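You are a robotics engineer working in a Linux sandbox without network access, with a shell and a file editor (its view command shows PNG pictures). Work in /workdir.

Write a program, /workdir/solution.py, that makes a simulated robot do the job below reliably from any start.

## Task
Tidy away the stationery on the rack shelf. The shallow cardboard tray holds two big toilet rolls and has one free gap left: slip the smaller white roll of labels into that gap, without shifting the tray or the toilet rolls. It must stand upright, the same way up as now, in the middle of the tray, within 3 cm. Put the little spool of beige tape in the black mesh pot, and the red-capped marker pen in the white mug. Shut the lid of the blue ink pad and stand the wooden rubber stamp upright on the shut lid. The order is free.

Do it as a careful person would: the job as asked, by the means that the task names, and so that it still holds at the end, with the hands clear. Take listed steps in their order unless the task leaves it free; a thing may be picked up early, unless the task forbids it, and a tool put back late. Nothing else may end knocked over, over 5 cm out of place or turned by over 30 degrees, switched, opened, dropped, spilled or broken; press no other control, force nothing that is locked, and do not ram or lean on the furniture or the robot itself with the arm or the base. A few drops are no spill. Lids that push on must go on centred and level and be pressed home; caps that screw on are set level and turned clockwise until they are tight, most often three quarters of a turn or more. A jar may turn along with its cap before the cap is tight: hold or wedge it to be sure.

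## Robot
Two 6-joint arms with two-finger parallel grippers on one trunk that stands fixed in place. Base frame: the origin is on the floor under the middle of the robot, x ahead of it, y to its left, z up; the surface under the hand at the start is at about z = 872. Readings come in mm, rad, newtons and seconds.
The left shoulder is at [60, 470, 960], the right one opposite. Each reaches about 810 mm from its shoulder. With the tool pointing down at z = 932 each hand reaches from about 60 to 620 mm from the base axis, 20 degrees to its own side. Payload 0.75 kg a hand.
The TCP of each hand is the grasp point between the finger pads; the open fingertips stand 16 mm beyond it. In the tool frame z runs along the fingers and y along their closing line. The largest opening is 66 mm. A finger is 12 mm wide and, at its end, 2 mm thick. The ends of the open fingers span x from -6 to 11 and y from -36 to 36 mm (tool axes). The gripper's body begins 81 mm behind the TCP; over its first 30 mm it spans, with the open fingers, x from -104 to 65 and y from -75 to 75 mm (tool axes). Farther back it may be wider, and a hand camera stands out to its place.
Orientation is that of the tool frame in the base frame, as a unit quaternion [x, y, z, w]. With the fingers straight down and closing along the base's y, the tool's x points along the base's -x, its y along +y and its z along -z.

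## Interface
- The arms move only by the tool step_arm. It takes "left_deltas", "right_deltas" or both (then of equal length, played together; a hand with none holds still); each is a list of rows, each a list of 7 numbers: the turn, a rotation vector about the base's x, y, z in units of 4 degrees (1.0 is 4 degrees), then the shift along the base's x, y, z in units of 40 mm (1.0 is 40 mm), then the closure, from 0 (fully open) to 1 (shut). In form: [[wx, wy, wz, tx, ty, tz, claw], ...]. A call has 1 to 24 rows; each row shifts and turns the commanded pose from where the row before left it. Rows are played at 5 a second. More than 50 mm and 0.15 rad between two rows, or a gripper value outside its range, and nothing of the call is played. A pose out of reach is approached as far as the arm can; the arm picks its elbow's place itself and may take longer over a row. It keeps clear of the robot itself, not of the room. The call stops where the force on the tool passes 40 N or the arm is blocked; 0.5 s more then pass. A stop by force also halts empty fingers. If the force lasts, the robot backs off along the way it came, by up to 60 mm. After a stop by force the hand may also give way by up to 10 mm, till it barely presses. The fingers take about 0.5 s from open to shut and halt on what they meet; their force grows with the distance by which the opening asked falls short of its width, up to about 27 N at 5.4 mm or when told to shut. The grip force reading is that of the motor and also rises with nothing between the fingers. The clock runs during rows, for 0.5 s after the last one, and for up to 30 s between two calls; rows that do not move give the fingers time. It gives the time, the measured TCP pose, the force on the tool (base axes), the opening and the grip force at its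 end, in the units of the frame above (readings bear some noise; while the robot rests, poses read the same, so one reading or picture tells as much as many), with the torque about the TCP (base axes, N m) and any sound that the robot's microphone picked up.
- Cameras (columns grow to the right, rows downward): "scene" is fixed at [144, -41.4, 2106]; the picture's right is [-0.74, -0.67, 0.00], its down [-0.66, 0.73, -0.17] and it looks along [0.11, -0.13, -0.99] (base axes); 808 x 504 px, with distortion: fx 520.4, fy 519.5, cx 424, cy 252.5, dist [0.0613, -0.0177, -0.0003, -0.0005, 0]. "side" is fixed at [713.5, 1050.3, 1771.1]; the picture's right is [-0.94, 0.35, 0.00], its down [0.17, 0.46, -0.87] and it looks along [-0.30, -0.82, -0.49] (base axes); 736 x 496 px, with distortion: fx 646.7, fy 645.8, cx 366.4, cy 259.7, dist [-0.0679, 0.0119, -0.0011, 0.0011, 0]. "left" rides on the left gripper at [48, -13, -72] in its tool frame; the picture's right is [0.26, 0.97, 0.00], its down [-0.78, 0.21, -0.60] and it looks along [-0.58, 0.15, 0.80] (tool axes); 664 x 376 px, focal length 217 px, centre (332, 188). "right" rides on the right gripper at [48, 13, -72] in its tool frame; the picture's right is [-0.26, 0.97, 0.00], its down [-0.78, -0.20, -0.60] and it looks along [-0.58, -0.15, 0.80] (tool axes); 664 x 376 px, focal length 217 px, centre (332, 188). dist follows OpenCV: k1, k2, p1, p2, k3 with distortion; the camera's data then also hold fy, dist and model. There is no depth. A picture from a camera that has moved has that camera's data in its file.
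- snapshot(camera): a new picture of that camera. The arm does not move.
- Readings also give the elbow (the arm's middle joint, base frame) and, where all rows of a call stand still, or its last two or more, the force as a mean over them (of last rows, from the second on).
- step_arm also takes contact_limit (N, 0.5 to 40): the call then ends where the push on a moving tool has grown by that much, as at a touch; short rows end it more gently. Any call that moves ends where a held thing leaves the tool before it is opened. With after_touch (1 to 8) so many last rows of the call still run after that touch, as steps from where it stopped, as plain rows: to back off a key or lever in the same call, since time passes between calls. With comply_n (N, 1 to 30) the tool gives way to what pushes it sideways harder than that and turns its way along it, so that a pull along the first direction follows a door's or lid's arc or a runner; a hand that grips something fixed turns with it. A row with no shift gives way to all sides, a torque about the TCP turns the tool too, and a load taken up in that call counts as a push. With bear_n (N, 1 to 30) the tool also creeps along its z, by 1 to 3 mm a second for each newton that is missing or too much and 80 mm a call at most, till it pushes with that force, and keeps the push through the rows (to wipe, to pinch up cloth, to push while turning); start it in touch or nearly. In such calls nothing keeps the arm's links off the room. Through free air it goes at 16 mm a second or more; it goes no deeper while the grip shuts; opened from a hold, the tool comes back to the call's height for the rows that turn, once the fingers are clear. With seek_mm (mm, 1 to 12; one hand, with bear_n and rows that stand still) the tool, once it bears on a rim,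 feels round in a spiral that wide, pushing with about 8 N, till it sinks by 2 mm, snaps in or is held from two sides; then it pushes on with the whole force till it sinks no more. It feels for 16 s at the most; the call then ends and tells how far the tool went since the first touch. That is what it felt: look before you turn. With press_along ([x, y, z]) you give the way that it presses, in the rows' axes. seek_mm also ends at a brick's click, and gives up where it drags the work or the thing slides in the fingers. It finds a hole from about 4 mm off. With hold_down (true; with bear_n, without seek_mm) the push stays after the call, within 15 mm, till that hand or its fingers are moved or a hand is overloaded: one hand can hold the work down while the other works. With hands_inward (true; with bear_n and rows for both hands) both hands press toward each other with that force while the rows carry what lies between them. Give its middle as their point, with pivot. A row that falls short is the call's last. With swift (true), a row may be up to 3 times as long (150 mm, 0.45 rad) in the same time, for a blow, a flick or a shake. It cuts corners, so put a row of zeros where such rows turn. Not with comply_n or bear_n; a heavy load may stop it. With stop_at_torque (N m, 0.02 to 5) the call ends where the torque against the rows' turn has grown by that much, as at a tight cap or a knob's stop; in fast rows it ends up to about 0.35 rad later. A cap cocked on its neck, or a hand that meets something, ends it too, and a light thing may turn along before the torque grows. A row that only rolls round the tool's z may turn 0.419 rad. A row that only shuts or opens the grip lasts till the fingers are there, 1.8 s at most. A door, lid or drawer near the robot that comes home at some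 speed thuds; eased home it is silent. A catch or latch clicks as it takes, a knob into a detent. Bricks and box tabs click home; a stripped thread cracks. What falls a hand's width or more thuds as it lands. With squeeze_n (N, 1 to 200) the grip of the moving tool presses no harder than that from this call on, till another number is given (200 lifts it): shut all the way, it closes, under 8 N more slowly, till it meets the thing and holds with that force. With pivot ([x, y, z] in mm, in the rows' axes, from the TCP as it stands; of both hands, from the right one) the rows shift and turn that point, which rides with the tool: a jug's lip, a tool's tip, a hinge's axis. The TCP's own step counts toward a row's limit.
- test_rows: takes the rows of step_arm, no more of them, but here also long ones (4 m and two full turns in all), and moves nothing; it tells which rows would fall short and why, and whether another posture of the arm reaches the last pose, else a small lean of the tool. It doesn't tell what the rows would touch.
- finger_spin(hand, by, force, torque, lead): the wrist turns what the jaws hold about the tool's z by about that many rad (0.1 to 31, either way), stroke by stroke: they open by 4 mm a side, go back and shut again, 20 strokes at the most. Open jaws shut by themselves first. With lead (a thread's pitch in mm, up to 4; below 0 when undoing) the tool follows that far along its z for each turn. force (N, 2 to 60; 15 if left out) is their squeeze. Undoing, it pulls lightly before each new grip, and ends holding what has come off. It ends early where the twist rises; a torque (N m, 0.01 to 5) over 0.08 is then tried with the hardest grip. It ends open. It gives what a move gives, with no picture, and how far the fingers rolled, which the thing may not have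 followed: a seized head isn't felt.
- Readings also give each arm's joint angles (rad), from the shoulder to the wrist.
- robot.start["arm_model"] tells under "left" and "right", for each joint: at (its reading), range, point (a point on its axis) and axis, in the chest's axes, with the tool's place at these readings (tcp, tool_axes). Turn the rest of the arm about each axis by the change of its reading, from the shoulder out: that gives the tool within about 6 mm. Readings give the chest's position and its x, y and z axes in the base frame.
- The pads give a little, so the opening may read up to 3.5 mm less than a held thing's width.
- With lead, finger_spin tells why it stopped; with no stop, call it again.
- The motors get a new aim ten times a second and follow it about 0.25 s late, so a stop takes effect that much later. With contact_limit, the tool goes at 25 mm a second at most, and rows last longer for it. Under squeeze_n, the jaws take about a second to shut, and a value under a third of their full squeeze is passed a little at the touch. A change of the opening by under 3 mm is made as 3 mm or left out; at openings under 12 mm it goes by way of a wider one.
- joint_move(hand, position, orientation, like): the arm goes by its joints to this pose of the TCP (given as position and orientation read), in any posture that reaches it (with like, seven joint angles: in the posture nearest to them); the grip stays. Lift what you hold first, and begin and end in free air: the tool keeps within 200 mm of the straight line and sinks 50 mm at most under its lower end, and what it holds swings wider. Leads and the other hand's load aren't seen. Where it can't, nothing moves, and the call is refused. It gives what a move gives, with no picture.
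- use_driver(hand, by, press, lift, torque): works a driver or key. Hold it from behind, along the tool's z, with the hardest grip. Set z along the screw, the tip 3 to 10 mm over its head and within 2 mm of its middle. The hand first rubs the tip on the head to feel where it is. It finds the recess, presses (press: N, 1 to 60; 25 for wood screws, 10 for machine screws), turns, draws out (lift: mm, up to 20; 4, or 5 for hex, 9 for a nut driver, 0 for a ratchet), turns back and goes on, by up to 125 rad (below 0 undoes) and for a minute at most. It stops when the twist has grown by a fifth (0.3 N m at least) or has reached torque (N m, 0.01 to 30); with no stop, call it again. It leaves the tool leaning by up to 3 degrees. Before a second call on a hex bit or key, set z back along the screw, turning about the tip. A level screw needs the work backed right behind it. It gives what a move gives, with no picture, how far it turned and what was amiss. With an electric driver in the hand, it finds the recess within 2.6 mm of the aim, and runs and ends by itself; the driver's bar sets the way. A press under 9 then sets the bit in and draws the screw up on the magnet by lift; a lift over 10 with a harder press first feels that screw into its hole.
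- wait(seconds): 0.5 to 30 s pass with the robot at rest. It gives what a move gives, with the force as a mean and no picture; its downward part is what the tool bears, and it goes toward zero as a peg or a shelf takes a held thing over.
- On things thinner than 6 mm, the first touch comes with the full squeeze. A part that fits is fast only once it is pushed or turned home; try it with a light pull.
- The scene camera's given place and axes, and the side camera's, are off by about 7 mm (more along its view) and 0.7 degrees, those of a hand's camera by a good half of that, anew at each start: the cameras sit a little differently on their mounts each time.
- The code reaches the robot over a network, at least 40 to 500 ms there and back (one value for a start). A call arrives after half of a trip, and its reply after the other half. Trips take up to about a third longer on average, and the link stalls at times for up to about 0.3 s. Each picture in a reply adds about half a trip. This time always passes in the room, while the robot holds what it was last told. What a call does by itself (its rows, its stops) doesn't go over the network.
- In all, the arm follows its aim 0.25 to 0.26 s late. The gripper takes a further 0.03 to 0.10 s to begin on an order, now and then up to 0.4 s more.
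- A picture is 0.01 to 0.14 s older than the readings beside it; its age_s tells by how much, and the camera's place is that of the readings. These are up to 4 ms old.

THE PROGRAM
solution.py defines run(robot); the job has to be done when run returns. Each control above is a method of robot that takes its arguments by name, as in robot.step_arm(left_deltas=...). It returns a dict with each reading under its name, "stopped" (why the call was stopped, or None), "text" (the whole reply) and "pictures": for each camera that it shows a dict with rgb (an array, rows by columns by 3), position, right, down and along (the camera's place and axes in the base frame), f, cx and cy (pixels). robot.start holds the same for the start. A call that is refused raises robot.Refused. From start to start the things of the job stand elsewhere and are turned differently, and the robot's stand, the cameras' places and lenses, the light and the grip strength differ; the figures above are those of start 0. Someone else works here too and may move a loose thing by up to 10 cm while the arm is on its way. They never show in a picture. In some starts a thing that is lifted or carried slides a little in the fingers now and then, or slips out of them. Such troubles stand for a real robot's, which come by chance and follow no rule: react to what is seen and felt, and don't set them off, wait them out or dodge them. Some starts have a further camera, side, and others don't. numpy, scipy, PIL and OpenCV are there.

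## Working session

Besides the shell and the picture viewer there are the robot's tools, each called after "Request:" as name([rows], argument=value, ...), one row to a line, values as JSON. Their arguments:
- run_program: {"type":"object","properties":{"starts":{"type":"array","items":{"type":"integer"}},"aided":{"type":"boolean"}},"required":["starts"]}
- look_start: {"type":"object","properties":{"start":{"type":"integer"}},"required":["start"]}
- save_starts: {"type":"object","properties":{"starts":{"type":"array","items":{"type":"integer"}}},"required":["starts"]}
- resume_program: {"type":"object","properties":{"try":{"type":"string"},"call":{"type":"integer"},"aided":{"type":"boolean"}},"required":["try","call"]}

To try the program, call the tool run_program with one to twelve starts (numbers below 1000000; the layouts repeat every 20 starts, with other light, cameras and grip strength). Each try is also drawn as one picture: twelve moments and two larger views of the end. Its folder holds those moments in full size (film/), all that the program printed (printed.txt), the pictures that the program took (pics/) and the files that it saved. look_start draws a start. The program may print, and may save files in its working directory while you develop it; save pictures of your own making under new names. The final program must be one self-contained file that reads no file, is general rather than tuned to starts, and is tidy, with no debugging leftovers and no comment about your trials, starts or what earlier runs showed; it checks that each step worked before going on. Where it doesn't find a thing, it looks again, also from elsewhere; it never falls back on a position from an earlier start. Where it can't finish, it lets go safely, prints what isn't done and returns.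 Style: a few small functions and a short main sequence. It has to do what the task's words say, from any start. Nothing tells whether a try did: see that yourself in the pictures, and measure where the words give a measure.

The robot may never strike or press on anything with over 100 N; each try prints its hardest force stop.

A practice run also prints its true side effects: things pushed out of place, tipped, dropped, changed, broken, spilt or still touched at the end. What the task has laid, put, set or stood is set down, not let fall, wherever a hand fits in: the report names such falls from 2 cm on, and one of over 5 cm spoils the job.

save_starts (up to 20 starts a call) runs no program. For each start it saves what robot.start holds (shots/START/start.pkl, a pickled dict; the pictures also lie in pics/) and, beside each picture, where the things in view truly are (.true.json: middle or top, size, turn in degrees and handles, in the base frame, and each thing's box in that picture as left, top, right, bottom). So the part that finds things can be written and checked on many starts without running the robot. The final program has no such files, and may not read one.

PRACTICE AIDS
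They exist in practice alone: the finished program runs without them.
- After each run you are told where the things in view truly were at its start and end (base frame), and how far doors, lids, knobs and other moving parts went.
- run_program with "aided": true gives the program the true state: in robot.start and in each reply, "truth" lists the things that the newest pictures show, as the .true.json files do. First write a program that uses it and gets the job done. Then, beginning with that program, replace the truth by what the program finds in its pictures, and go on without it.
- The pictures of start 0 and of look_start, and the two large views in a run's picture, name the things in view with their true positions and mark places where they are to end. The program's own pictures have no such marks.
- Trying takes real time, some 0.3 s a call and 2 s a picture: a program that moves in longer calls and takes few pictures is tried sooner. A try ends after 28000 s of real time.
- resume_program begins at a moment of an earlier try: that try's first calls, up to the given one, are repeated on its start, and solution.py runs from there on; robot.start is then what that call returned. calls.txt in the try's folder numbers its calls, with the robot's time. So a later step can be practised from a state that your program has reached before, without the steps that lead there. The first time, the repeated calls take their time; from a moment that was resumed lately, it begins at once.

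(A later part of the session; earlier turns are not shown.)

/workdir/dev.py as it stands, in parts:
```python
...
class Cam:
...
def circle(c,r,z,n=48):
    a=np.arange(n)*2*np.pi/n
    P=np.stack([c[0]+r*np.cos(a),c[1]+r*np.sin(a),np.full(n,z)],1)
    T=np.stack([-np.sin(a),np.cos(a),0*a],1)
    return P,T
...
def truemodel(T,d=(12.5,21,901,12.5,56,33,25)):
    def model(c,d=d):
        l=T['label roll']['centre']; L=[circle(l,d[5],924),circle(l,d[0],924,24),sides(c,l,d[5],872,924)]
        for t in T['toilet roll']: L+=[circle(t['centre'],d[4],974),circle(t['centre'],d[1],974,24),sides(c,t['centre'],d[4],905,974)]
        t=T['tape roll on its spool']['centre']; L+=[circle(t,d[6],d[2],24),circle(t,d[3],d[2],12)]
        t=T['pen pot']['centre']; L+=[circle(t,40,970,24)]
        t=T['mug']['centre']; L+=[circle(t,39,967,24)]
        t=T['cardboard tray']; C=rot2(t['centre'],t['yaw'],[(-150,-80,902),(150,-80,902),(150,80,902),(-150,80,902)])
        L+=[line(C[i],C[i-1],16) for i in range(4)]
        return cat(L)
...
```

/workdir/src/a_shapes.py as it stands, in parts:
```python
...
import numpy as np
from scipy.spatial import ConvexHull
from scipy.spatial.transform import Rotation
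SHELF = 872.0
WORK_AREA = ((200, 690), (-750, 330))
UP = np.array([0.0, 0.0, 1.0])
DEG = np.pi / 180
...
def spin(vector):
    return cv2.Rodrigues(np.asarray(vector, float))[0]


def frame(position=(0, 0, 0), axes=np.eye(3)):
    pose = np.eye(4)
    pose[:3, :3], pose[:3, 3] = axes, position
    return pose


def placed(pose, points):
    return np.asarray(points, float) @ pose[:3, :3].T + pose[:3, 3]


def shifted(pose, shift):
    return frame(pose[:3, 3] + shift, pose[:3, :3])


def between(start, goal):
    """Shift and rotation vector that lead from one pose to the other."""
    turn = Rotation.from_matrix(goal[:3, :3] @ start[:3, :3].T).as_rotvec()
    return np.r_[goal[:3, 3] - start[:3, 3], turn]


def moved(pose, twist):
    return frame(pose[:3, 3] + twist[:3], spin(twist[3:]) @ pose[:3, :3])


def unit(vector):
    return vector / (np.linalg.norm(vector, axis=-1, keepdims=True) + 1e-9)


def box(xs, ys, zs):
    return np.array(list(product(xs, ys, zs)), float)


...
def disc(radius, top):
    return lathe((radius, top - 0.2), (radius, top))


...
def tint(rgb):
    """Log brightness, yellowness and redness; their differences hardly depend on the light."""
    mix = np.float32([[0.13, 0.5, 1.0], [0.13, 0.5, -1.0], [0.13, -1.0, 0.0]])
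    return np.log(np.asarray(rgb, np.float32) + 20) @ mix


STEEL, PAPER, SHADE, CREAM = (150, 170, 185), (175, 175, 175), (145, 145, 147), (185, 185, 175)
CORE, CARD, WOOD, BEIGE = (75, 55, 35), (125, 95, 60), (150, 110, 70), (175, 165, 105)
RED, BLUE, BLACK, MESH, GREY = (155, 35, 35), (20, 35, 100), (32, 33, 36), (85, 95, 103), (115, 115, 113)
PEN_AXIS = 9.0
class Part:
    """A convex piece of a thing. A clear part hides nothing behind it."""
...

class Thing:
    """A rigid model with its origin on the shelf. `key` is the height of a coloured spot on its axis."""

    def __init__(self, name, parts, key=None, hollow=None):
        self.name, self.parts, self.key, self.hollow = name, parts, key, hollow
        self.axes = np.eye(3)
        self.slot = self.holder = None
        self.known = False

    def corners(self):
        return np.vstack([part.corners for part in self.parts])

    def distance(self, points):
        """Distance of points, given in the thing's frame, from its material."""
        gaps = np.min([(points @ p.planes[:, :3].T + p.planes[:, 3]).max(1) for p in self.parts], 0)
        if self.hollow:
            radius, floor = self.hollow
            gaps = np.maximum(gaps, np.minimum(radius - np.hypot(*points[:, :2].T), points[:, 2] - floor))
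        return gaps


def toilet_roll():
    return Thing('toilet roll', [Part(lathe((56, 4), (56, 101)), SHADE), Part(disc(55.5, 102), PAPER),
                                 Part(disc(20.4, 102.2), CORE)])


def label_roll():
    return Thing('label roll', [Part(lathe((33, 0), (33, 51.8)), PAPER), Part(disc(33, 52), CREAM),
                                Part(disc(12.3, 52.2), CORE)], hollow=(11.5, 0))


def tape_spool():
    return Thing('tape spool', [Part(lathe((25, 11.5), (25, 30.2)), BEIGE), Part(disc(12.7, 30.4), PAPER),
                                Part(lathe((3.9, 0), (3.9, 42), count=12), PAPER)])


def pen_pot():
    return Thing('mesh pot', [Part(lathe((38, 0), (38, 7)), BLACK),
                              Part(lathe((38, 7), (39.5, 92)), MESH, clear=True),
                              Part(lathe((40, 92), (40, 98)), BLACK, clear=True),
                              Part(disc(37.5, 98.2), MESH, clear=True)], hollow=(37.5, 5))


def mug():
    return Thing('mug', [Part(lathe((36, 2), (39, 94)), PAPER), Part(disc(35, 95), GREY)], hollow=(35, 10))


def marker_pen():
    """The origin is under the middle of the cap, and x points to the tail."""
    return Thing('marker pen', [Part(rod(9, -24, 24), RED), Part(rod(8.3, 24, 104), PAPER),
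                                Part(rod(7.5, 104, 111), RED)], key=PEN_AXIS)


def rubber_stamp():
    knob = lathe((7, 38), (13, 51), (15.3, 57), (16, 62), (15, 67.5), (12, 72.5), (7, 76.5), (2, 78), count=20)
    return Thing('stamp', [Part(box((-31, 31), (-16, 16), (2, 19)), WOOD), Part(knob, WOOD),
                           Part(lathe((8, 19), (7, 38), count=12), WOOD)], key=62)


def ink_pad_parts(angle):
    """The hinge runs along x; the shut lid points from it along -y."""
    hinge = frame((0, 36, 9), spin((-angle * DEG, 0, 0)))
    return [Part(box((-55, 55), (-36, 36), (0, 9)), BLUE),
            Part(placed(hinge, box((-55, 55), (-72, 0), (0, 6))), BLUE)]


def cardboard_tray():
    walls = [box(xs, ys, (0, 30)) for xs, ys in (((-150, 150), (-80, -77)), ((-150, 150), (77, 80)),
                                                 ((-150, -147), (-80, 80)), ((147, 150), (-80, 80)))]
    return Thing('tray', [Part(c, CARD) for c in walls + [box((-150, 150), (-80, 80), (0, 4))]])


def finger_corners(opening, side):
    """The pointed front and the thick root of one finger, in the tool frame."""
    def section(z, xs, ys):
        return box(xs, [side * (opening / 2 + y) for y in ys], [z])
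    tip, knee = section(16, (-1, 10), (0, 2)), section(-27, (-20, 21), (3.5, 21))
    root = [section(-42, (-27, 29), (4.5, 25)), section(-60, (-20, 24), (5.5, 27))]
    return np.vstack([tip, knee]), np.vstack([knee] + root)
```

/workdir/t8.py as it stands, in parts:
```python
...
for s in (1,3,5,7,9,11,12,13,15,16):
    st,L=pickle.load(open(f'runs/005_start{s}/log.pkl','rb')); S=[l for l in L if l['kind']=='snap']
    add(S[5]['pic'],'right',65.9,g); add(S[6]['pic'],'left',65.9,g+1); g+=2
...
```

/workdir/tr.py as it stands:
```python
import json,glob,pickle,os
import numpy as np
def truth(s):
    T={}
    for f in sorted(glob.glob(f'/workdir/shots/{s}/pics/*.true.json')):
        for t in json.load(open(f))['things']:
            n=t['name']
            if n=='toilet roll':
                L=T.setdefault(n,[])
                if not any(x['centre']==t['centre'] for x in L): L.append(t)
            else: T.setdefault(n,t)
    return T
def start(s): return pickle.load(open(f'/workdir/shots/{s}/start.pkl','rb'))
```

View /workdir/my/a.png

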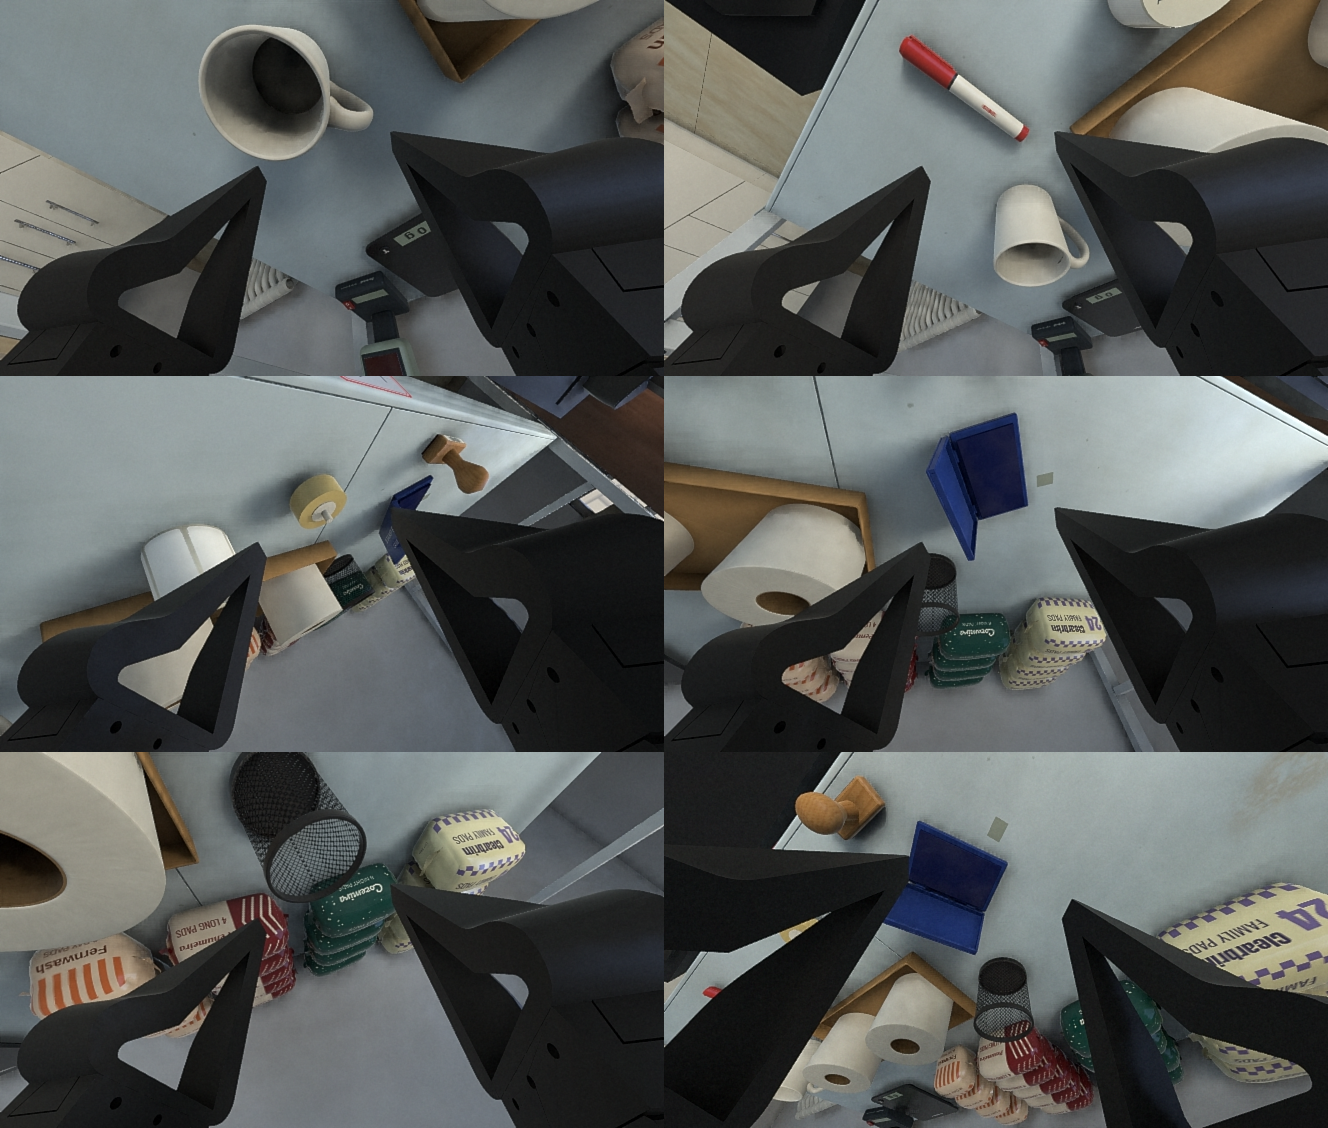

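```bash
cd /workdir && python - <<'EOF'
s=open('src/a_shapes.py').read()
i=s.index('def finger_corners')
s=s[:i]+'''def finger_sections(opening, side, *sections):
    """Corners of a finger, in the tool frame, from its cross-sections (z, xs, ys)."""
    return np.vstack([box(xs, [side * (opening / 2 + y) for y in ys], [z]) for z, xs, ys in sections])


def fingertips(opening):
    tip, middle = (16, (0.4, 10.2), (-0.45, 1.15)), (-6, (-7.4, 14.7), (1.7, 10.6))
    return [Part(finger_sections(opening, side, tip, middle), BLACK) for side in (-1, 1)]


def finger_hulls(opening):
    tip, knee = (16, (0, 10.4), (-0.4, 1.4)), (-27, (-20, 20), (3.5, 21))
    root = (-42, (-27, 29), (4.5, 25)), (-60, (-20, 24), (5.5, 27))
    return [finger_sections(opening, side, *sections) for side in (-1, 1) for sections in ((tip, knee), (knee, *root))]
'''
open('src/a_shapes.py','w').write(s)
EOF
cat > src/b_vision.py <<'EOF'


# ---------------------------------------------------------------- pictures

class View:
    """A hand camera's picture. All points and poses given to it are in the camera's frame."""

    def __init__(self, picture):
        tints = cv2.GaussianBlur(tint(picture['rgb']), (0, 0), 0.7)
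        self.image = np.dstack([tints, np.ones_like(tints[..., 0])])
        self.focal, self.centre = picture['f'], np.array([picture['cx'], picture['cy']]) - 0.5

    def pixels(self, points):
        return points[..., :2] / np.maximum(points[..., 2:], 3) * self.focal + self.centre

    def rays(self, pixels):
        return np.c_[(pixels - self.centre) / self.focal, np.ones(len(pixels))]

    def cover(self, hulls):
        free = np.ones(self.image.shape[:2], np.uint8)
        for corners in hulls:
            cv2.fillConvexPoly(free, cv2.convexHull(self.pixels(corners).astype(np.int32)), 0)
        self.image[..., 3] = cv2.erode(free, np.ones((5, 5)))

    def at(self, pixels):
        """The tints at these pixels, and whether they are in free view."""
        values = cv2.remap(self.image, pixels.astype(np.float32), None, cv2.INTER_LINEAR)
        return values[..., :3], values[..., 3] > 0.99

    def contrast(self, pixels, normals, width):
        (inside, free), (outside, also_free) = self.at(pixels - width * normals), self.at(pixels + width * normals)
        return inside - outside, free & also_free


def likeness(seen, expected):
    """1 for equal contrasts, 0 for unrelated ones."""
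    size = np.einsum('...i,...i', seen, seen) + np.einsum('...i,...i', expected, expected)
    return np.maximum(2 * np.einsum('...i,...i', seen, expected) / (size + 0.001), 0)


def first_hits(rays, scene):
    """For each ray: the depth of the first opaque part, and the depth and tint of the first of any kind."""
    solid, nearest = np.full((2, len(rays)), np.inf)
    tints = np.tile(tint(STEEL), (len(rays), 1))
    for thing, pose in scene:
        eye, local = -pose[:3, 3] @ pose[:3, :3], rays @ pose[:3, :3]
        for part in thing.parts:
            depth = part.depth(eye, local)
            tints[depth < nearest] = part.tint
            nearest = np.minimum(nearest, depth)
            solid = solid if part.clear else np.minimum(solid, depth)
    return solid, nearest, tints


def silhouette(view, corners, spacing=3.0):
    """Points along the outline of a convex body, and the outline's outward normals in the picture."""
    order = cv2.convexHull(view.pixels(corners).astype(np.float32), returnPoints=False).ravel()
    ring = corners[np.r_[order, order[0]]]
    lengths = np.r_[0, np.cumsum(np.linalg.norm(np.diff(ring, axis=0), axis=1))]
    stations = np.arange(spacing / 2, lengths[-1], spacing)
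    points = np.stack([np.interp(stations, lengths, column) for column in ring.T], 1)
    along = unit(np.diff(view.pixels(ring), axis=0))[np.searchsorted(lengths, stations) - 1]
    return points, along[:, ::-1] * (1, -1)


class Outline:
    """The edges that a thing would show at a pose, among other things."""

    def __init__(self, view, thing, pose, others=()):
        pieces = [silhouette(view, placed(pose, part.corners)) for part in thing.parts]
        points, normals = (np.vstack(column) for column in zip(*pieces))
        tints = np.repeat([part.tint for part in thing.parts], [len(p) for p, _ in pieces], 0)
        outside = view.rays(view.pixels(points) + 0.8 * normals)
        solid, _, behind = first_hits(outside, [(thing, pose)])
        own = (solid > points[:, 2] - 3) & (np.abs(tints - behind).sum(1) > 0.03)
        self.size = max(own.sum(), 1)
        solid, _, behind = first_hits(outside[own], [(thing, pose), *others])
        shown = (solid > points[own, 2] - 3) & (points[own, 2] > 15)
        self.view, self.points, self.normals = view, points[own][shown], normals[own][shown]
        self.contrasts = (tints[own] - behind)[shown]

    def support(self, shifts, width=2.0):
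        """For each shift: how well the picture bears the outline out, and the share of it in view."""
        if not len(self.points):
            return np.zeros((2, len(shifts)))
        seen, free = self.view.contrast(self.view.pixels(self.points + shifts[:, None]), self.normals, width)
        count = free.sum(1)
        return (likeness(seen, self.contrasts) * free).sum(1) / (count + 0.05 * self.size), count / self.size

    def offsets(self, reach):
        """How many pixels along its normal each point's edge lies, and how far that can be trusted."""
        steps = np.arange(-reach - 1, reach + 1.1, 0.5)
        normals = self.normals[:, None]
        pixels = self.view.pixels(self.points)[:, None] + steps[:, None] * normals
        slope = np.linalg.norm(self.view.contrast(pixels, normals, 0.7)[0] * (2, 1, 1), axis=2)
        seen, free = self.view.contrast(pixels, normals, 1.8)
        before, here, after = slope[:, :-2], slope[:, 1:-1], slope[:, 2:]
        quality = (likeness(seen, self.contrasts[:, None]) + 0.3) * np.minimum(slope / 0.12, 1) * free
        quality = quality[:, 1:-1] * (here >= before) * (here > after)
        best = np.arange(len(quality)), np.argmax(quality * np.exp(-0.5 * (steps[1:-1] / reach) ** 2), 1)
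        fine = 0.25 * (before - after)[best] / np.minimum((before - 2 * here + after)[best], -1e-6)
        return steps[1:-1][best[1]] + np.clip(fine, -0.5, 0.5), quality[best] / 1.3

    def gradients(self, origin):
        """Pixels that each point moves along its normal for a twist of the thing about `origin`."""
        depth = self.points[:, 2:]
        slant = -(self.normals * self.points[:, :2]).sum(1, keepdims=True) / depth
        by_shift = np.c_[self.normals, slant] * self.view.focal / depth
        return np.c_[by_shift, np.cross(self.points - origin, by_shift)]


def fit_outline(view, thing, pose, spread, others, start):
    """Fit a thing's pose, expected at `pose` with covariance `spread`, from `start` on.

    Returns the twist from `pose` to the fit and the information that the picture gives about it."""
    twist, information = between(pose, start), np.zeros((6, 6))
    for reach in (7, 5, 3, 2, 2):
        now = moved(pose, twist)
        outline = Outline(view, thing, now, others)
        if len(outline.points) < 8:
            break
        (offsets, trust), gradients = outline.offsets(reach), outline.gradients(now[:3, 3])
        offsets = offsets + gradients @ twist
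        noise = np.hypot(1.2, 0.8 * view.focal / outline.points[:, 2])
        for scale in (1, 0.5, 0.3):
            weights = trust / noise ** 2 / (1 + ((offsets - gradients @ twist) / (scale * reach)) ** 2)
            information = gradients.T @ (gradients * weights[:, None])
            twist = np.linalg.solve(np.eye(6) + spread @ information, spread @ gradients.T @ (weights * offsets))
    return twist, information
EOF
cat > src/c_arm_model.py <<'EOF'


# ---------------------------------------------------------------- arms

JOINT_RANGE = np.array([(-3.0, -1.75, 0.27, -3.0, 0.25, -3.0), (3.0, 1.19, 3.05, 3.0, 2.15, 3.0)])
BEND = np.array([0, 0.196, -0.196, 0, 0, 0])


def about_y(angle):
    return spin((0, angle, 0))


def about_z(angle):
    return spin((0, 0, angle))


class Chain:
    """Kinematics of one arm: waist, shoulder, elbow and a wrist of roll, pitch and roll."""

    def __init__(self, model, chest):
        shoulder, elbow, wrist, tcp = np.array([model['point'][i] for i in (1, 3, 5)] + [model['tcp']])
        self.shoulder = shoulder + chest
        self.upper, self.fore, self.hand = np.linalg.norm([elbow - shoulder, wrist - elbow, tcp - wrist], axis=1)

    def pose(self, joints):
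        waist, shoulder, elbow, roll, pitch, twist = joints + BEND
        upper = about_z(waist) @ about_y(shoulder)
        fore = upper @ about_y(elbow)
        tool = fore @ about_z(roll) @ about_y(pitch) @ about_z(twist)
        return frame(self.shoulder + self.upper * upper[:, 2] + self.fore * fore[:, 2] + self.hand * tool[:, 2], tool)

    def joints(self, pose):
        """The elbow-up joint angles for a pose; out of reach, the elbow is straight."""
        x, y, z = pose[:3, 3] - self.hand * pose[:3, 2] - self.shoulder
        cosine = (x * x + y * y + z * z - self.upper ** 2 - self.fore ** 2) / (2 * self.upper * self.fore)
        waist, elbow = np.arctan2(y, x), np.arccos(np.clip(cosine, -1, 1))
        shoulder = np.arctan2(np.hypot(x, y), z) - np.arctan2(self.fore * np.sin(elbow),
                                                              self.upper + self.fore * np.cos(elbow))
        wrist = (about_z(waist) @ about_y(shoulder + elbow)).T @ pose[:3, :3]
        return np.array([waist, shoulder, elbow, np.arctan2(wrist[1, 2], wrist[0, 2]),
                         np.arccos(np.clip(wrist[2, 2], -1, 1)), np.arctan2(wrist[2, 1], -wrist[2, 0])]) - BEND
EOF
cat > t9.py <<'EOF'
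import pickle,glob
exec(''.join(open(f).read() for f in sorted(glob.glob('src/[abc]_*.py'))))
np.set_printoptions(precision=2,suppress=True,linewidth=200)
st,L=pickle.load(open('runs/004_start9/log.pkl','rb'))
c=Chain(st['arm_model']['right'],np.array([0,0,960.]))
print(st['chest position'],c.upper,c.fore,c.hand)
for e in L[:12]:
    r=e['r'];q=np.delete(r['right_joint angles'],2); P=frame(r['right_position'],Rotation.from_quat(r['right_orientation']).as_matrix())
    print(between(P,c.pose(q))*[1,1,1,57,57,57],(c.joints(P)-q)/DEG)
EOF
python t9.py
```

```text
[0.1, -0.1, 960.2] 305.830819244889 299.99634997779555 199.7066348422105
[-0.23 -0.23  0.07 -0.02  0.04  0.06] [ 0.06  0.01  0.02 -0.06 -0.09  0.12]
[ 0.08 -0.36 -0.5  -0.02  0.02 -0.01] [ 0.05 -0.03 -0.04  0.   -0.04  0.07]
[ 0.08 -0.36 -0.5  -0.02  0.02 -0.01] [ 0.05 -0.03 -0.04  0.   -0.04  0.07]
[-0.27 -0.34 -0.05  0.06 -0.06  0.01] [ 0.07  0.03 -0.1  -0.13 -0.06  0.11]
[-0.27 -0.34 -0.05  0.06 -0.06  0.01] [ 0.07  0.03 -0.1  -0.13 -0.06  0.11]
[ 0.18 -0.22 -0.92 -0.01  0.02 -0.08] [ 0.    0.02 -0.18 -0.03  0.08  0.16]
[ 0.18 -0.22 -0.92 -0.01  0.02 -0.08] [ 0.    0.02 -0.18 -0.03  0.08  0.16]
[ 0.09 -0.45 -0.44  0.04  0.01 -0.08] [ 0.05  0.02 -0.12 -0.06  0.05  0.08]
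[ 0.09 -0.45 -0.44  0.04  0.01 -0.08] [ 0.05  0.02 -0.12 -0.06  0.05  0.08]
[-0.07  0.06  0.02 -0.03  0.06  0.03] [ 0.   -0.01  0.06  0.09 -0.05 -0.1 ]
[-0.15  0.11  0.29 -0.07  0.11  0.07] [-0.03 -0.09  0.17 -0.01 -0.21  0.05]
[-0.27  0.53 -0.44  0.08  0.06  0.04] [-0.03 -0.   -0.08 -0.1   0.07 -0.  ]
```

```bash
cd /workdir && python - <<'EOF'
s=open('src/a_shapes.py').read()
s=s.replace("from scipy.spatial import ConvexHull","from scipy.linalg import block_diag\nfrom scipy.spatial import ConvexHull")
i=s.index('class Thing:'); j=s.index('    def corners(self):')
s=s[:i]+'''class Thing:
    """A rigid model with its origin on the shelf.

    A thing that is not round has `yaws` to try, and a spot of its first part's colour at the height `key`."""

    def __init__(self, name, parts, radius, yaws=(0,), key=None, hollow=None):
        self.name, self.parts, self.radius, self.yaws, self.key, self.hollow = name, parts, radius, yaws, key, hollow
        self.base = self.slot = self.holder = None
        self.support = 0

'''+s[j:]
s=s.replace("Part(disc(20.4, 102.2), CORE)])","Part(disc(20.4, 102.2), CORE)], 56)")
s=s.replace("CORE)], hollow=(11.5, 0))","CORE)], 33, hollow=(11.5, 0))")
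s=s.replace("count=12), PAPER)])","count=12), PAPER)], 25)")
s=s.replace("clear=True)], hollow","clear=True)], 40, hollow")
s=s.replace("GREY)], hollow","GREY)], 39, hollow")
s=s.replace("RED)], key=PEN_AXIS)","RED)], 9, range(0, 360, 5), key=PEN_AXIS)")
s=s.replace("WOOD)], key=62)","WOOD)], 16, range(0, 180, 15), key=62)")
s=s.replace("(0, 4))]])","(0, 4))]], 80)")
s=s.replace('''def cardboard_tray''','''def ink_pad():
    return Thing('ink pad', ink_pad_parts(100), 36, range(0, 360, 8), key=9)


def cardboard_tray''')
s=s.replace('''def frame(''','''def about_y(angle):
    return spin((0, angle, 0))


def about_z(angle):
    return spin((0, 0, angle))


def frame(''')
open('src/a_shapes.py','w').write(s)
s=open('src/c_arm_model.py').read()
i=s.index('def about_y'); j=s.index('class Chain')
s=s[:i]+s[j:]
open('src/c_arm_model.py','w').write(s)
EOF
cat > src/c0_filter.py <<'EOF'


class Filter:
    """Kalman filter over slots of six numbers."""

    def __init__(self):
        self.mean, self.cov = np.zeros(0), np.zeros((0, 0))

    def add(self, cov):
        self.mean, self.cov = np.r_[self.mean, np.zeros(6)], block_diag(self.cov, cov)
        return slice(len(self.mean) - 6, len(self.mean))

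    def fade(self, slot, keep, sigma):
        """Keep a share of what is known about a slot, whose spread is otherwise `sigma`."""
        self.mean[slot] *= keep
        self.cov[slot] *= keep
        self.cov[:, slot] *= keep
        self.cov[slot, slot] += np.diag((1 - keep ** 2) * np.square(sigma))

    def jacobian(self, pose_of, slots):
        base, matrix = pose_of(), np.zeros((6, len(self.mean)))
        for i in np.r_[slots]:
            self.mean[i] += 1e-4
            matrix[:, i] = between(base, pose_of()) / 1e-4
            self.mean[i] -= 1e-4
        return matrix

    def update(self, jacobian, spread, twist, information):
        gain = self.cov @ jacobian.T
        self.mean += gain @ np.linalg.solve(spread, twist)
        self.cov -= gain @ np.linalg.solve(np.eye(6) + information @ spread, information) @ gain.T
        self.cov = (self.cov + self.cov.T) / 2
EOF
cat > src/d_arm.py <<'EOF'


def camera_pose(picture):
    axes = np.array([picture['right'], picture['down'], picture['along']]).T
    return frame(picture['position'], Rotation.from_matrix(axes).as_matrix())


class Arm:
    """An arm that is asked for true poses: it allows for its joints' offsets and dead bands."""

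    OFFSETS = np.array([2, 2, 3, 4, 4, 4]) * DEG
    DRIFT = np.array([2, 2, 2, 0.35 * DEG, 0.35 * DEG, 0.35 * DEG])
    MOUNT = np.array([4, 4, 4, 0.3 * DEG, 0.3 * DEG, 0.3 * DEG])
    DEAD_BAND = 0.85 * np.array([0.3, 1.1, 0.55, 0.6, 0.3, 0.25]) * DEG

    def __init__(self, robot, side, belief):
        self.robot, self.side, self.belief = robot, side, belief
        model, chest = robot.start['arm_model'][side], np.array(robot.start['chest position'])
        self.chain = Chain(model, chest)
        tool = frame(chest + model['tcp'], Rotation.from_matrix(np.transpose(model['tool_axes'])).as_matrix())
        self.nominal_mount = np.linalg.inv(tool) @ camera_pose(robot.start['pictures'][side])
        self.joints, self.opening = self.chain.joints(tool), robot.start[side + '_grip_width']
        self.offsets = belief.add(self.offset_spread())
        self.drift, self.mount = belief.add(np.diag(self.DRIFT ** 2)), belief.add(np.diag(self.MOUNT ** 2))
        self.fingers = Thing('fingers', fingertips(self.opening), 0)
        self.fingers.base, self.fingers.slot, self.fingers.holder = np.eye(4), belief.add(np.zeros((6, 6))), self
        self.wind_up, self.closure = np.zeros(6), 0.0

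    def offset_spread(self):
        """The joints may be off by degrees, but in such a way that the TCP stays within millimetres."""
        working = np.array([0, 0.4, 1.2, 0, 1.5, 0])
        levers = np.array([between(self.chain.pose(working), self.chain.pose(working + step))[:3] / 1e-3
                           for step in 1e-3 * np.eye(6)])
        return np.linalg.inv(np.diag(self.OFFSETS ** -2) + levers @ levers.T / 6 ** 2)

    def pose(self, joints=None):
        joints = self.joints if joints is None else joints
        return moved(self.chain.pose(joints + self.belief.mean[self.offsets]), self.belief.mean[self.drift])

    def solve(self, pose):
        return self.chain.joints(moved(pose, -self.belief.mean[self.drift])) - self.belief.mean[self.offsets]

    def lens(self):
        """The camera's pose in the tool frame."""
        return moved(self.nominal_mount, self.belief.mean[self.mount])

    def camera(self):
        return self.pose() @ self.lens()

    def note(self, reading):
        """Take in a new reading of the tool's pose."""
        travel = np.linalg.norm(between(self.chain.pose(self.joints), reading) * (1, 1, 1, 150, 150, 150))
        self.belief.fade(self.drift, np.exp(-travel / 250), self.DRIFT)
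        self.joints = self.chain.joints(reading)

    def view(self):
        picture = self.robot.snapshot(camera=self.side)['pictures'][self.side]
        self.note(camera_pose(picture) @ np.linalg.inv(self.nominal_mount))
        return View(picture)
EOF
cat > src/e_world.py <<'EOF'


# ---------------------------------------------------------------- the things on the shelf

def grid(*axes):
    return np.stack(np.meshgrid(*axes), -1).reshape(-1, len(axes))


class World:
    """The arms and the things, and what the pictures have told about them."""

    FOUND, KEPT = 0.55, 0.42
    FIT_NOISE = np.diag(np.square([0.3, 0.3, 0.6, 0.3 * DEG, 0.3 * DEG, 0.3 * DEG]))

    def __init__(self, robot):
        self.belief = Filter()
        self.right, self.left = Arm(robot, 'right', self.belief), Arm(robot, 'left', self.belief)
        self.rolls = [toilet_roll(), toilet_roll()]
        self.labels, self.tape, self.pot, self.mug = label_roll(), tape_spool(), pen_pot(), mug()
        self.pen, self.stamp, self.pad, self.tray = marker_pen(), rubber_stamp(), ink_pad(), cardboard_tray()
        self.things = [*self.rolls, self.pad, self.labels, self.mug, self.pot, self.tape, self.pen, self.stamp]
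        for thing in self.things:
            thing.slot = self.belief.add(np.zeros((6, 6)))

    def pose(self, thing):
        if thing is self.tray:
            a, b = (self.pose(roll)[:3, 3] for roll in self.rolls)
            return frame((a + b) / 2, about_z(np.arctan2(b[1] - a[1], b[0] - a[0])))
        pose = moved(thing.base, self.belief.mean[thing.slot])
        return thing.holder.pose() @ pose if thing.holder else pose

    def expect(self, thing, pose, sigma, holder=None):
        """Start afresh on a thing's pose, given in the holder's frame if it has one."""
        thing.base, thing.holder = pose, holder
        self.belief.fade(thing.slot, 0, np.multiply(sigma, (1, 1, 1, DEG, DEG, DEG)))

    def scene(self, without=(), seen_from=np.eye(4)):
        known = [thing for thing in self.things if thing.base is not None]
        known += [self.tray] if all(roll in known for roll in self.rolls) else []
        return [(thing, np.linalg.inv(seen_from) @ self.pose(thing)) for thing in known if thing not in without]

    def fit(self, view, arm, thing, start, least):
        """Fit a thing from the pose `start` on, and take the fit in if its support is at least `least`."""
        def relative():
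            return np.linalg.inv(arm.camera()) @ self.pose(thing)
        jacobian = self.belief.jacobian(relative, (arm.offsets, arm.drift, arm.mount, thing.slot))
        spread = jacobian @ self.belief.cov @ jacobian.T + self.FIT_NOISE
        others = self.scene([thing], arm.camera())
        twist, information = fit_outline(view, thing, relative(), spread, others, start)
        support, share = Outline(view, thing, moved(relative(), twist), others).support(np.zeros((1, 3)))
        if support[0] >= least and twist @ np.linalg.solve(spread, twist) < 30:
            self.belief.update(jacobian, spread, twist, information)
            return support[0], share[0]
        return 0, share[0]

    def track(self, view, arm, thing, shifts):
        """Look for a thing close to where it is expected; the shifts to try are in the camera's frame."""
        pose = np.linalg.inv(arm.camera()) @ self.pose(thing)
        support, share = Outline(view, thing, pose, self.scene([thing], arm.camera())).support(shifts)
        best = np.argmax(support * (share > 0.25) - 0.004 * np.linalg.norm(shifts, axis=1))
        if share[best] <= 0.25:
            return 0, 0
        return self.fit(view, arm, thing, shifted(pose, shifts[best]), self.KEPT)

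    def candidates(self, view, arm, thing, area):
        """The best supported upright poses of a thing on free places of an area of the shelf."""
        camera, found = arm.camera(), []
        to_camera, others = np.linalg.inv(camera), self.scene([thing], camera)
        steps = grid(np.arange(-22.5, 23, 3), np.arange(-22.5, 23, 3), [0])
        taken = [(other, np.linalg.inv(pose)) for other, pose in self.scene([thing, self.tray]) if not other.holder]
        for tile in grid(*(np.arange(low + 24, high + 24, 48) for low, high in area), [SHELF]):
            spots = placed(to_camera, tile + steps + (thing.key or thing.corners()[:, 2].max()) * UP)
            tints, keep = (a[0] for a in view.at(view.pixels(spots)[None]))
            keep &= np.linalg.norm(spots, axis=1) < 480
            if thing.key:
                keep &= likeness(tints - tint(STEEL), thing.parts[0].tint - tint(STEEL)) > 0.8
            for other, to_other in taken:
                keep &= np.hypot(*placed(to_other, tile + steps)[:, :2].T) > 0.8 * (thing.radius + other.radius)
            for yaw in thing.yaws if keep.any() else ():
                pose = to_camera @ frame(tile, about_z(yaw * DEG))
                shifts = steps[keep] @ camera[:3, :3]
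                support, share = Outline(view, thing, pose, others).support(shifts, 2.5)
                score = support * np.clip(share / 0.3 - 1.2, 0, 1)
                found.append((score.max(), shifted(pose, shifts[score.argmax()])))
        return sorted(found, key=lambda item: -item[0])[:3]

    def search(self, view, arm, thing, area):
        """Look for a thing all over an area."""
        before = thing.base, thing.holder, self.belief.mean.copy(), self.belief.cov.copy()
        for score, pose in self.candidates(view, arm, thing, area):
            if score > 0.6 * self.FOUND:
                self.expect(thing, arm.camera() @ pose, (50, 50, 0.3, 0.1, 0.1, 30 if thing.key else 0))
                support, share = self.fit(view, arm, thing, pose, self.FOUND)
                if support and share > 0.5:
                    return support, share
                thing.base, thing.holder, self.belief.mean[:], self.belief.cov[:] = before
        return 0, 0

    def look(self, arm):
        """Take a picture, find what can be found in it, and return the things that it shows."""
        view, shown = arm.view(), []
        if not arm.fingers.support and arm.opening > 64:
            arm.fingers.support, _ = self.track(view, arm, arm.fingers, grid(*3 * [np.arange(-12, 12.1, 1.5)]))
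        view.cover([placed(np.linalg.inv(arm.lens()), hull) for hull in finger_hulls(arm.opening)])
        nearby = grid(np.arange(-12, 12.1, 1.5), np.arange(-12, 12.1, 1.5), [0])
        for thing in sorted(self.things, key=lambda thing: thing.base is None):
            support, share = 0, 1
            if thing.base is not None:
                support, share = self.track(view, arm, thing, nearby @ arm.camera()[:3, :3])
            if not support and share > 0.5:
                support, share = self.search(view, arm, thing, WORK_AREA)
            if support:
                thing.support = support
                shown.append(thing)
        return shown
EOF
cat > off.py <<'EOF'
import pickle,glob,sys,time
exec(compile(''.join(open(f).read() for f in sorted(glob.glob('/workdir/src/[a-e]*.py'))),'src','exec'))
np.set_printoptions(precision=2,suppress=True,linewidth=200)
from tr import truth
class Fake:
    def __init__(s,st): s.start=st
    def snapshot(s,camera): return {'pictures':{camera:s.pic}}
NAMES={'label roll':'label roll','tape spool':'tape roll on its spool','mesh pot':'pen pot','mug':'mug','marker pen':'marker pen','stamp':'rubber stamp','ink pad':'ink pad'}
def truepose(T,name,near=None):
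    if name=='toilet roll':
        t=min(T[name],key=lambda t:np.hypot(*(np.array(t['centre'][:2])-near[:2])))
    else: t=T[NAMES[name]]
    P=frame((*t['centre'][:2],SHELF),about_z(t['yaw']*DEG))
    if name=='marker pen': P=P@frame((43.5,0,0),about_z(np.pi))
    return P
def overlay(w,arm,pic,k=1,shown=()):
    im=cv2.resize(pic['rgb'][:,:,::-1],None,fx=k,fy=k,interpolation=cv2.INTER_CUBIC)
    v=View(pic); v.cover([placed(np.linalg.inv(arm.lens()), hull) for hull in finger_hulls(arm.opening)])
    m=cv2.resize(v.image[...,3],None,fx=k,fy=k,interpolation=cv2.INTER_NEAREST).astype(np.uint8)
    im[cv2.morphologyEx(m,cv2.MORPH_GRADIENT,np.ones((2,2)))>0]=(0,200,200)
    for t,p in w.scene((),arm.camera()):
        o=Outline(v,t,p,w.scene([t],arm.camera()))
        if not len(o.points): continue
        for u in v.pixels(o.points):
            if abs(u).max()<3000: cv2.circle(im,tuple(np.round((u+.5)*k-.5).astype(int)),0 if k<2 else 1,(0,255,0) if t in shown else (0,0,255),-1)
    return im
def replay(path,s,idx=None,verbose=True,cb=None):
    st,L=pickle.load(open(path,'rb')); T=truth(s); rb=Fake(st); w=World(rb); ims=[]
    S=[e for e in L if e['kind']=='snap' and 'dist' not in e['pic'] and e['pic']['rgb'].shape[0]==376]
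    for i,e in enumerate(S):
        if idx is not None and i not in idx: continue
        arm=getattr(w,e['h']); rb.pic=e['pic']; arm.opening=e['r'][e['h']+'_grip_width']
        t0=time.time(); shown=w.look(arm); dt=time.time()-t0
        if verbose:
            out=[]
            for t in shown:
                P=w.pose(t); Q=truepose(T,t.name,P[:3,3]); d=between(Q,P)
                out.append(f"{t.name[:6]} {t.support:.2f}({d[0]:.0f},{d[1]:.0f}"+(f",{d[5]/DEG:.0f}°)" if t.key else ")"))
            print(s,i,e['h'][0],f'{dt:.1f}s',' '.join(out))
        if cb: cb(w,arm,e,shown,i)
        else: ims.append(overlay(w,arm,e['pic'],1,shown))
    if verbose: print('  fingers',w.right.fingers.support,w.left.fingers.support,w.belief.mean[w.right.mount][:3],w.belief.mean[w.left.mount][:3],'off',w.belief.mean[w.right.offsets]/DEG,w.belief.mean[w.left.offsets]/DEG,'missing',[t.name for t in w.things if t.base is None])
    return w,ims
def sheet(ims,f='my/a.png',n=2):
    ims=list(ims)
    while len(ims)%n: ims.append(ims[0]*0)
    cv2.imwrite(f,np.vstack([np.hstack(ims[i:i+n]) for i in range(0,len(ims),n)]))
if __name__=='__main__':
    for s in map(int,sys.argv[1:]):
        w,ims=replay(f'runs/005_start{s}/log.pkl',s)
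    sheet(ims)
EOF
mv src/c0_filter.py src/b2_filter.py; mv src/b_vision.py src/b1_vision.py; export OMP_NUM_THREADS=1; python off.py 7
```

```text
7 0 r 9.2s stamp 0.62(15,15,9°)
7 1 r 7.3s label  0.66(-10,-3) mesh p 0.61(3,-23) tape s 0.86(-4,-3) marker 0.65(-15,-9,-4°)
7 2 r 3.4s label  0.60(-1,-2) tape s 0.82(0,-2) marker 0.70(-2,-3,-1°)
7 3 r 2.7s 
7 4 r 5.6s mesh p 0.56(-1,-3) stamp 0.55(2,-1,11°) ink pa 0.79(5,-0,-1°)
7 5 r 3.1s ink pa 0.82(3,0,-1°) label  0.55(-1,-0) mesh p 0.50(-1,-2) tape s 0.83(-1,-0) marker 0.60(-1,-1,-1°) stamp 0.61(1,-1,11°)
7 6 l 2.9s ink pa 0.86(5,-1,-1°) stamp 0.68(2,-1,11°)
7 7 l 2.6s ink pa 0.84(4,-0,-1°) stamp 0.57(2,-1,11°)
  fingers 0.5271395728701637 0.6008523608010913 [ 0.94 -0.72  1.62] [-5.3   1.02 10.19] off [-1.51 -0.2  -0.3   3.08  0.45 -2.23] [-2.24  0.27 -0.17  5.23 -0.54 -3.22] missing ['toilet roll', 'toilet roll', 'mug']
```

View /workdir/my/a.png

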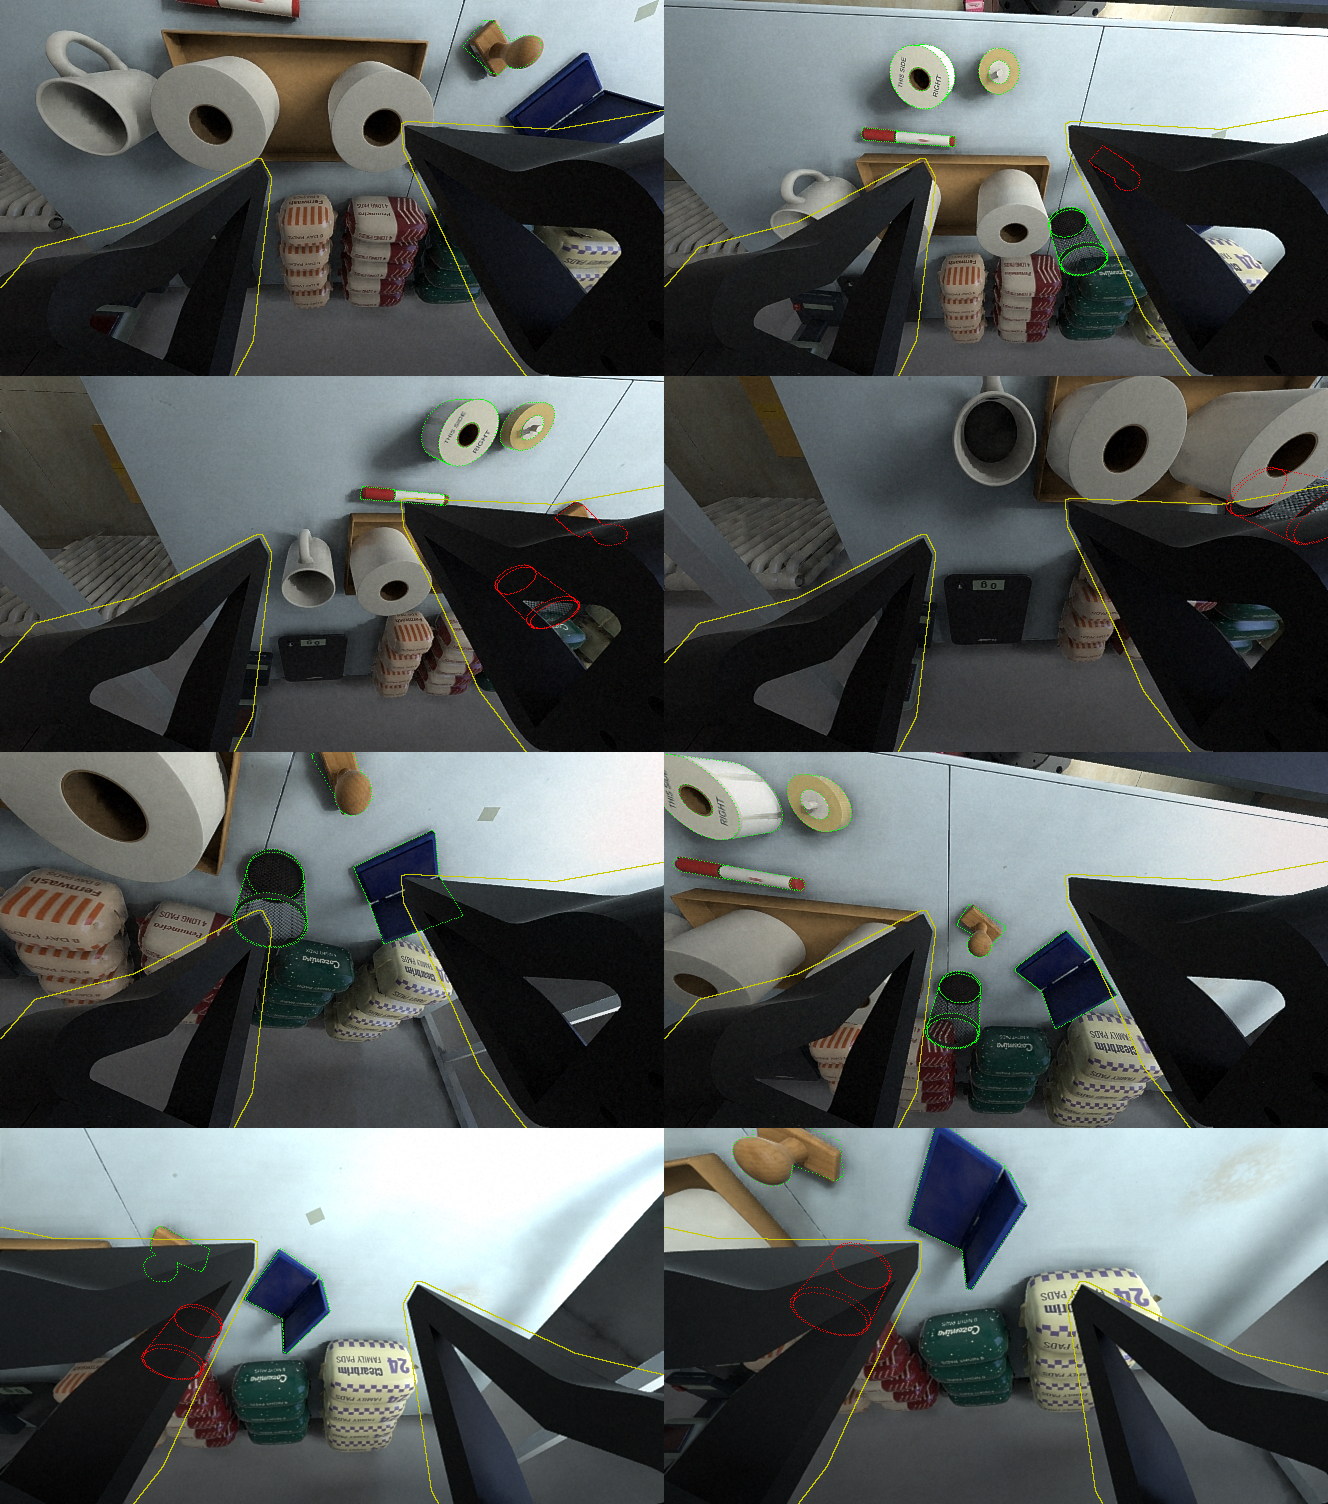

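```bash
cd /workdir && cat > cal1.py <<'EOF'
# camera poses for all recorded views, from the true places
from off import *
import dev
OUT=[]
for path,s in [(f'runs/005_start{s}/log.pkl',s) for s in (1,3,5,7,9,11,12,13,15,16)]+[('runs/004_start9/log.pkl',9)]:
    st,L=pickle.load(open(path,'rb')); T=truth(s); rb=Fake(st); w=World(rb)
    S=[e for e in L if e['kind']=='snap' and e['pic']['rgb'].shape[0]==376 and 'dist' not in e['pic']]
    tr=[frame((*t['centre'][:2],SHELF)) for t in T['toilet roll']]
    for t in w.things:
        P=tr.pop() if t.name=='toilet roll' else truepose(T,t.name)
        w.expect(t,P,(.5,.5,.1,.05,.05,.5 if t.key else 0))
    for rnd in range(2):
      for e in S:
        arm=getattr(w,e['h']); rb.pic=e['pic']; arm.opening=e['r'][e['h']+'_grip_width']
        view=arm.view()
        if not arm.fingers.support and arm.opening>64: arm.fingers.support,_=w.track(view,arm,arm.fingers,grid(*3*[np.arange(-12,12.1,1.5)]))
        view.cover([placed(np.linalg.inv(arm.lens()), hull) for hull in finger_hulls(arm.opening)])
        shown=[]
        for t in (w.pad,w.pot,w.tape,w.labels,*w.rolls,w.pen,w.mug,w.stamp):
            big=rnd==0 and not getattr(arm,'n',0)
            sh=grid(np.arange(-36,36.1,2),np.arange(-36,36.1,2),[0]) if big else grid(np.arange(-9,9.1,1.5),np.arange(-9,9.1,1.5),[0])
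            w.KEPT=.5 if big else .3
            sup,share=w.track(view,arm,t,sh@arm.camera()[:3,:3])
            if sup: shown.append(t.name); arm.n=1
        if rnd: OUT.append(dict(s=s,pic=e['pic'],cam=arm.camera(),lens=arm.lens(),opening=arm.opening,shown=shown,poses=[w.pose(t) for t in w.things],h=e['h']))
    print(s,[len(o['shown']) for o in OUT[-len(S):]],w.belief.mean[w.right.offsets]/DEG)
pickle.dump(OUT,open('my/views.pkl','wb'))
EOF
export OMP_NUM_THREADS=1; time python cal1.py
```

```text
1 [6, 6, 4, 3, 4, 8, 4, 5] [ 0.22  0.4  -0.75 -0.43  0.59 -1.31]
3 [3, 7, 4, 1, 3, 6, 4, 2] [ 1.37 -0.6   0.6  -2.72 -2.69  5.59]
5 [4, 8, 5, 1, 3, 7, 4, 2] [ 0.61  0.02 -0.27 -0.7  -0.99  2.21]
7 [5, 6, 4, 2, 4, 7, 2, 2] [-1.31  0.13 -0.66  3.03  0.6  -2.5 ]
9 [5, 7, 4, 1, 4, 8, 4, 2] [ 0.28  0.51 -1.11 -1.08  1.34  0.66]
11 [5, 7, 5, 3, 3, 6, 4, 3] [-0.77 -0.24 -0.36  2.46 -0.51 -3.4 ]
12 [4, 7, 4, 2, 3, 7, 4, 2] [-0.62  0.16 -0.69  1.37  0.77  2.99]
13 [5, 5, 5, 2, 3, 6, 4, 3] [-0.55  0.02 -0.63  1.21  0.12 -5.31]
15 [4, 7, 4, 1, 3, 8, 4, 2] [ 0.91  0.5  -0.92 -2.62  1.22 -1.95]
16 [4, 7, 4, 1, 3, 8, 5, 3] [-0.7   0.67 -1.21  0.69  2.7  -1.71]
9 [5, 1, 0, 3, 7, 6, 4, 4, 3, 2, 4, 5, 2, 6] [ 0.48  0.08 -0.43 -1.3   0.87  0.97]
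real	1m5.411s
user	1m4.773s
sys	0m0.881s
```

```bash
cd /workdir && cat > cal2.py <<'EOF'
from off import *
V=pickle.load(open('my/views.pkl','rb'))
st=pickle.load(open('runs/005_start1/log.pkl','rb'))[0]
def setup(o):
    w=World(Fake(st))
    for t,P in zip(w.things,o['poses']): w.expect(t,P,[0]*6)
    v=View(o['pic']); v.cover([placed(np.linalg.inv(o['lens']), hull) for hull in finger_hulls(o['opening'])])
    return w,v
def crops(name,n=12,size=330,dots=True,maxd=1e9):
    out=[]
    for o in V:
        w,v=setup(o)
        for t,p in w.scene((),o['cam']):
            if t.name!=name or p[2,3]<20: continue
            O=Outline(v,t,p,w.scene([t],o['cam'])); sup,sh=O.support(np.zeros((1,3)))
            if sh[0]<.8: continue
            u=v.pixels(O.points); c=(u.min(0)+u.max(0))/2; r=(u.max(0)-u.min(0)).max()/2*1.15; k=size/2/r
            M=np.array([[k,0,size/2-k*c[0]],[0,k,size/2-k*c[1]]])
            im=cv2.warpAffine(o['pic']['rgb'][:,:,::-1],M,(size,size),flags=cv2.INTER_CUBIC)
            if dots:
                for q in (u-c)*k+size/2: cv2.circle(im,tuple(np.round(q).astype(int)),1,(0,255,0),-1)
            cv2.putText(im,f"{o['s']} {sup[0]:.2f}",(3,14),0,.5,(0,0,255),1)
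            out.append((-r,len(out),im))
    return [x[2] for x in sorted(out)[:n]]
if __name__=='__main__':
    ims=[]
    for nm in sys.argv[2:]: ims+=crops(nm,int(sys.argv[1]))
    sheet(ims,n=4)
EOF
python cal2.py 4 stamp 'ink pad' mug 'mesh pot'
```

```text
(no output)
```

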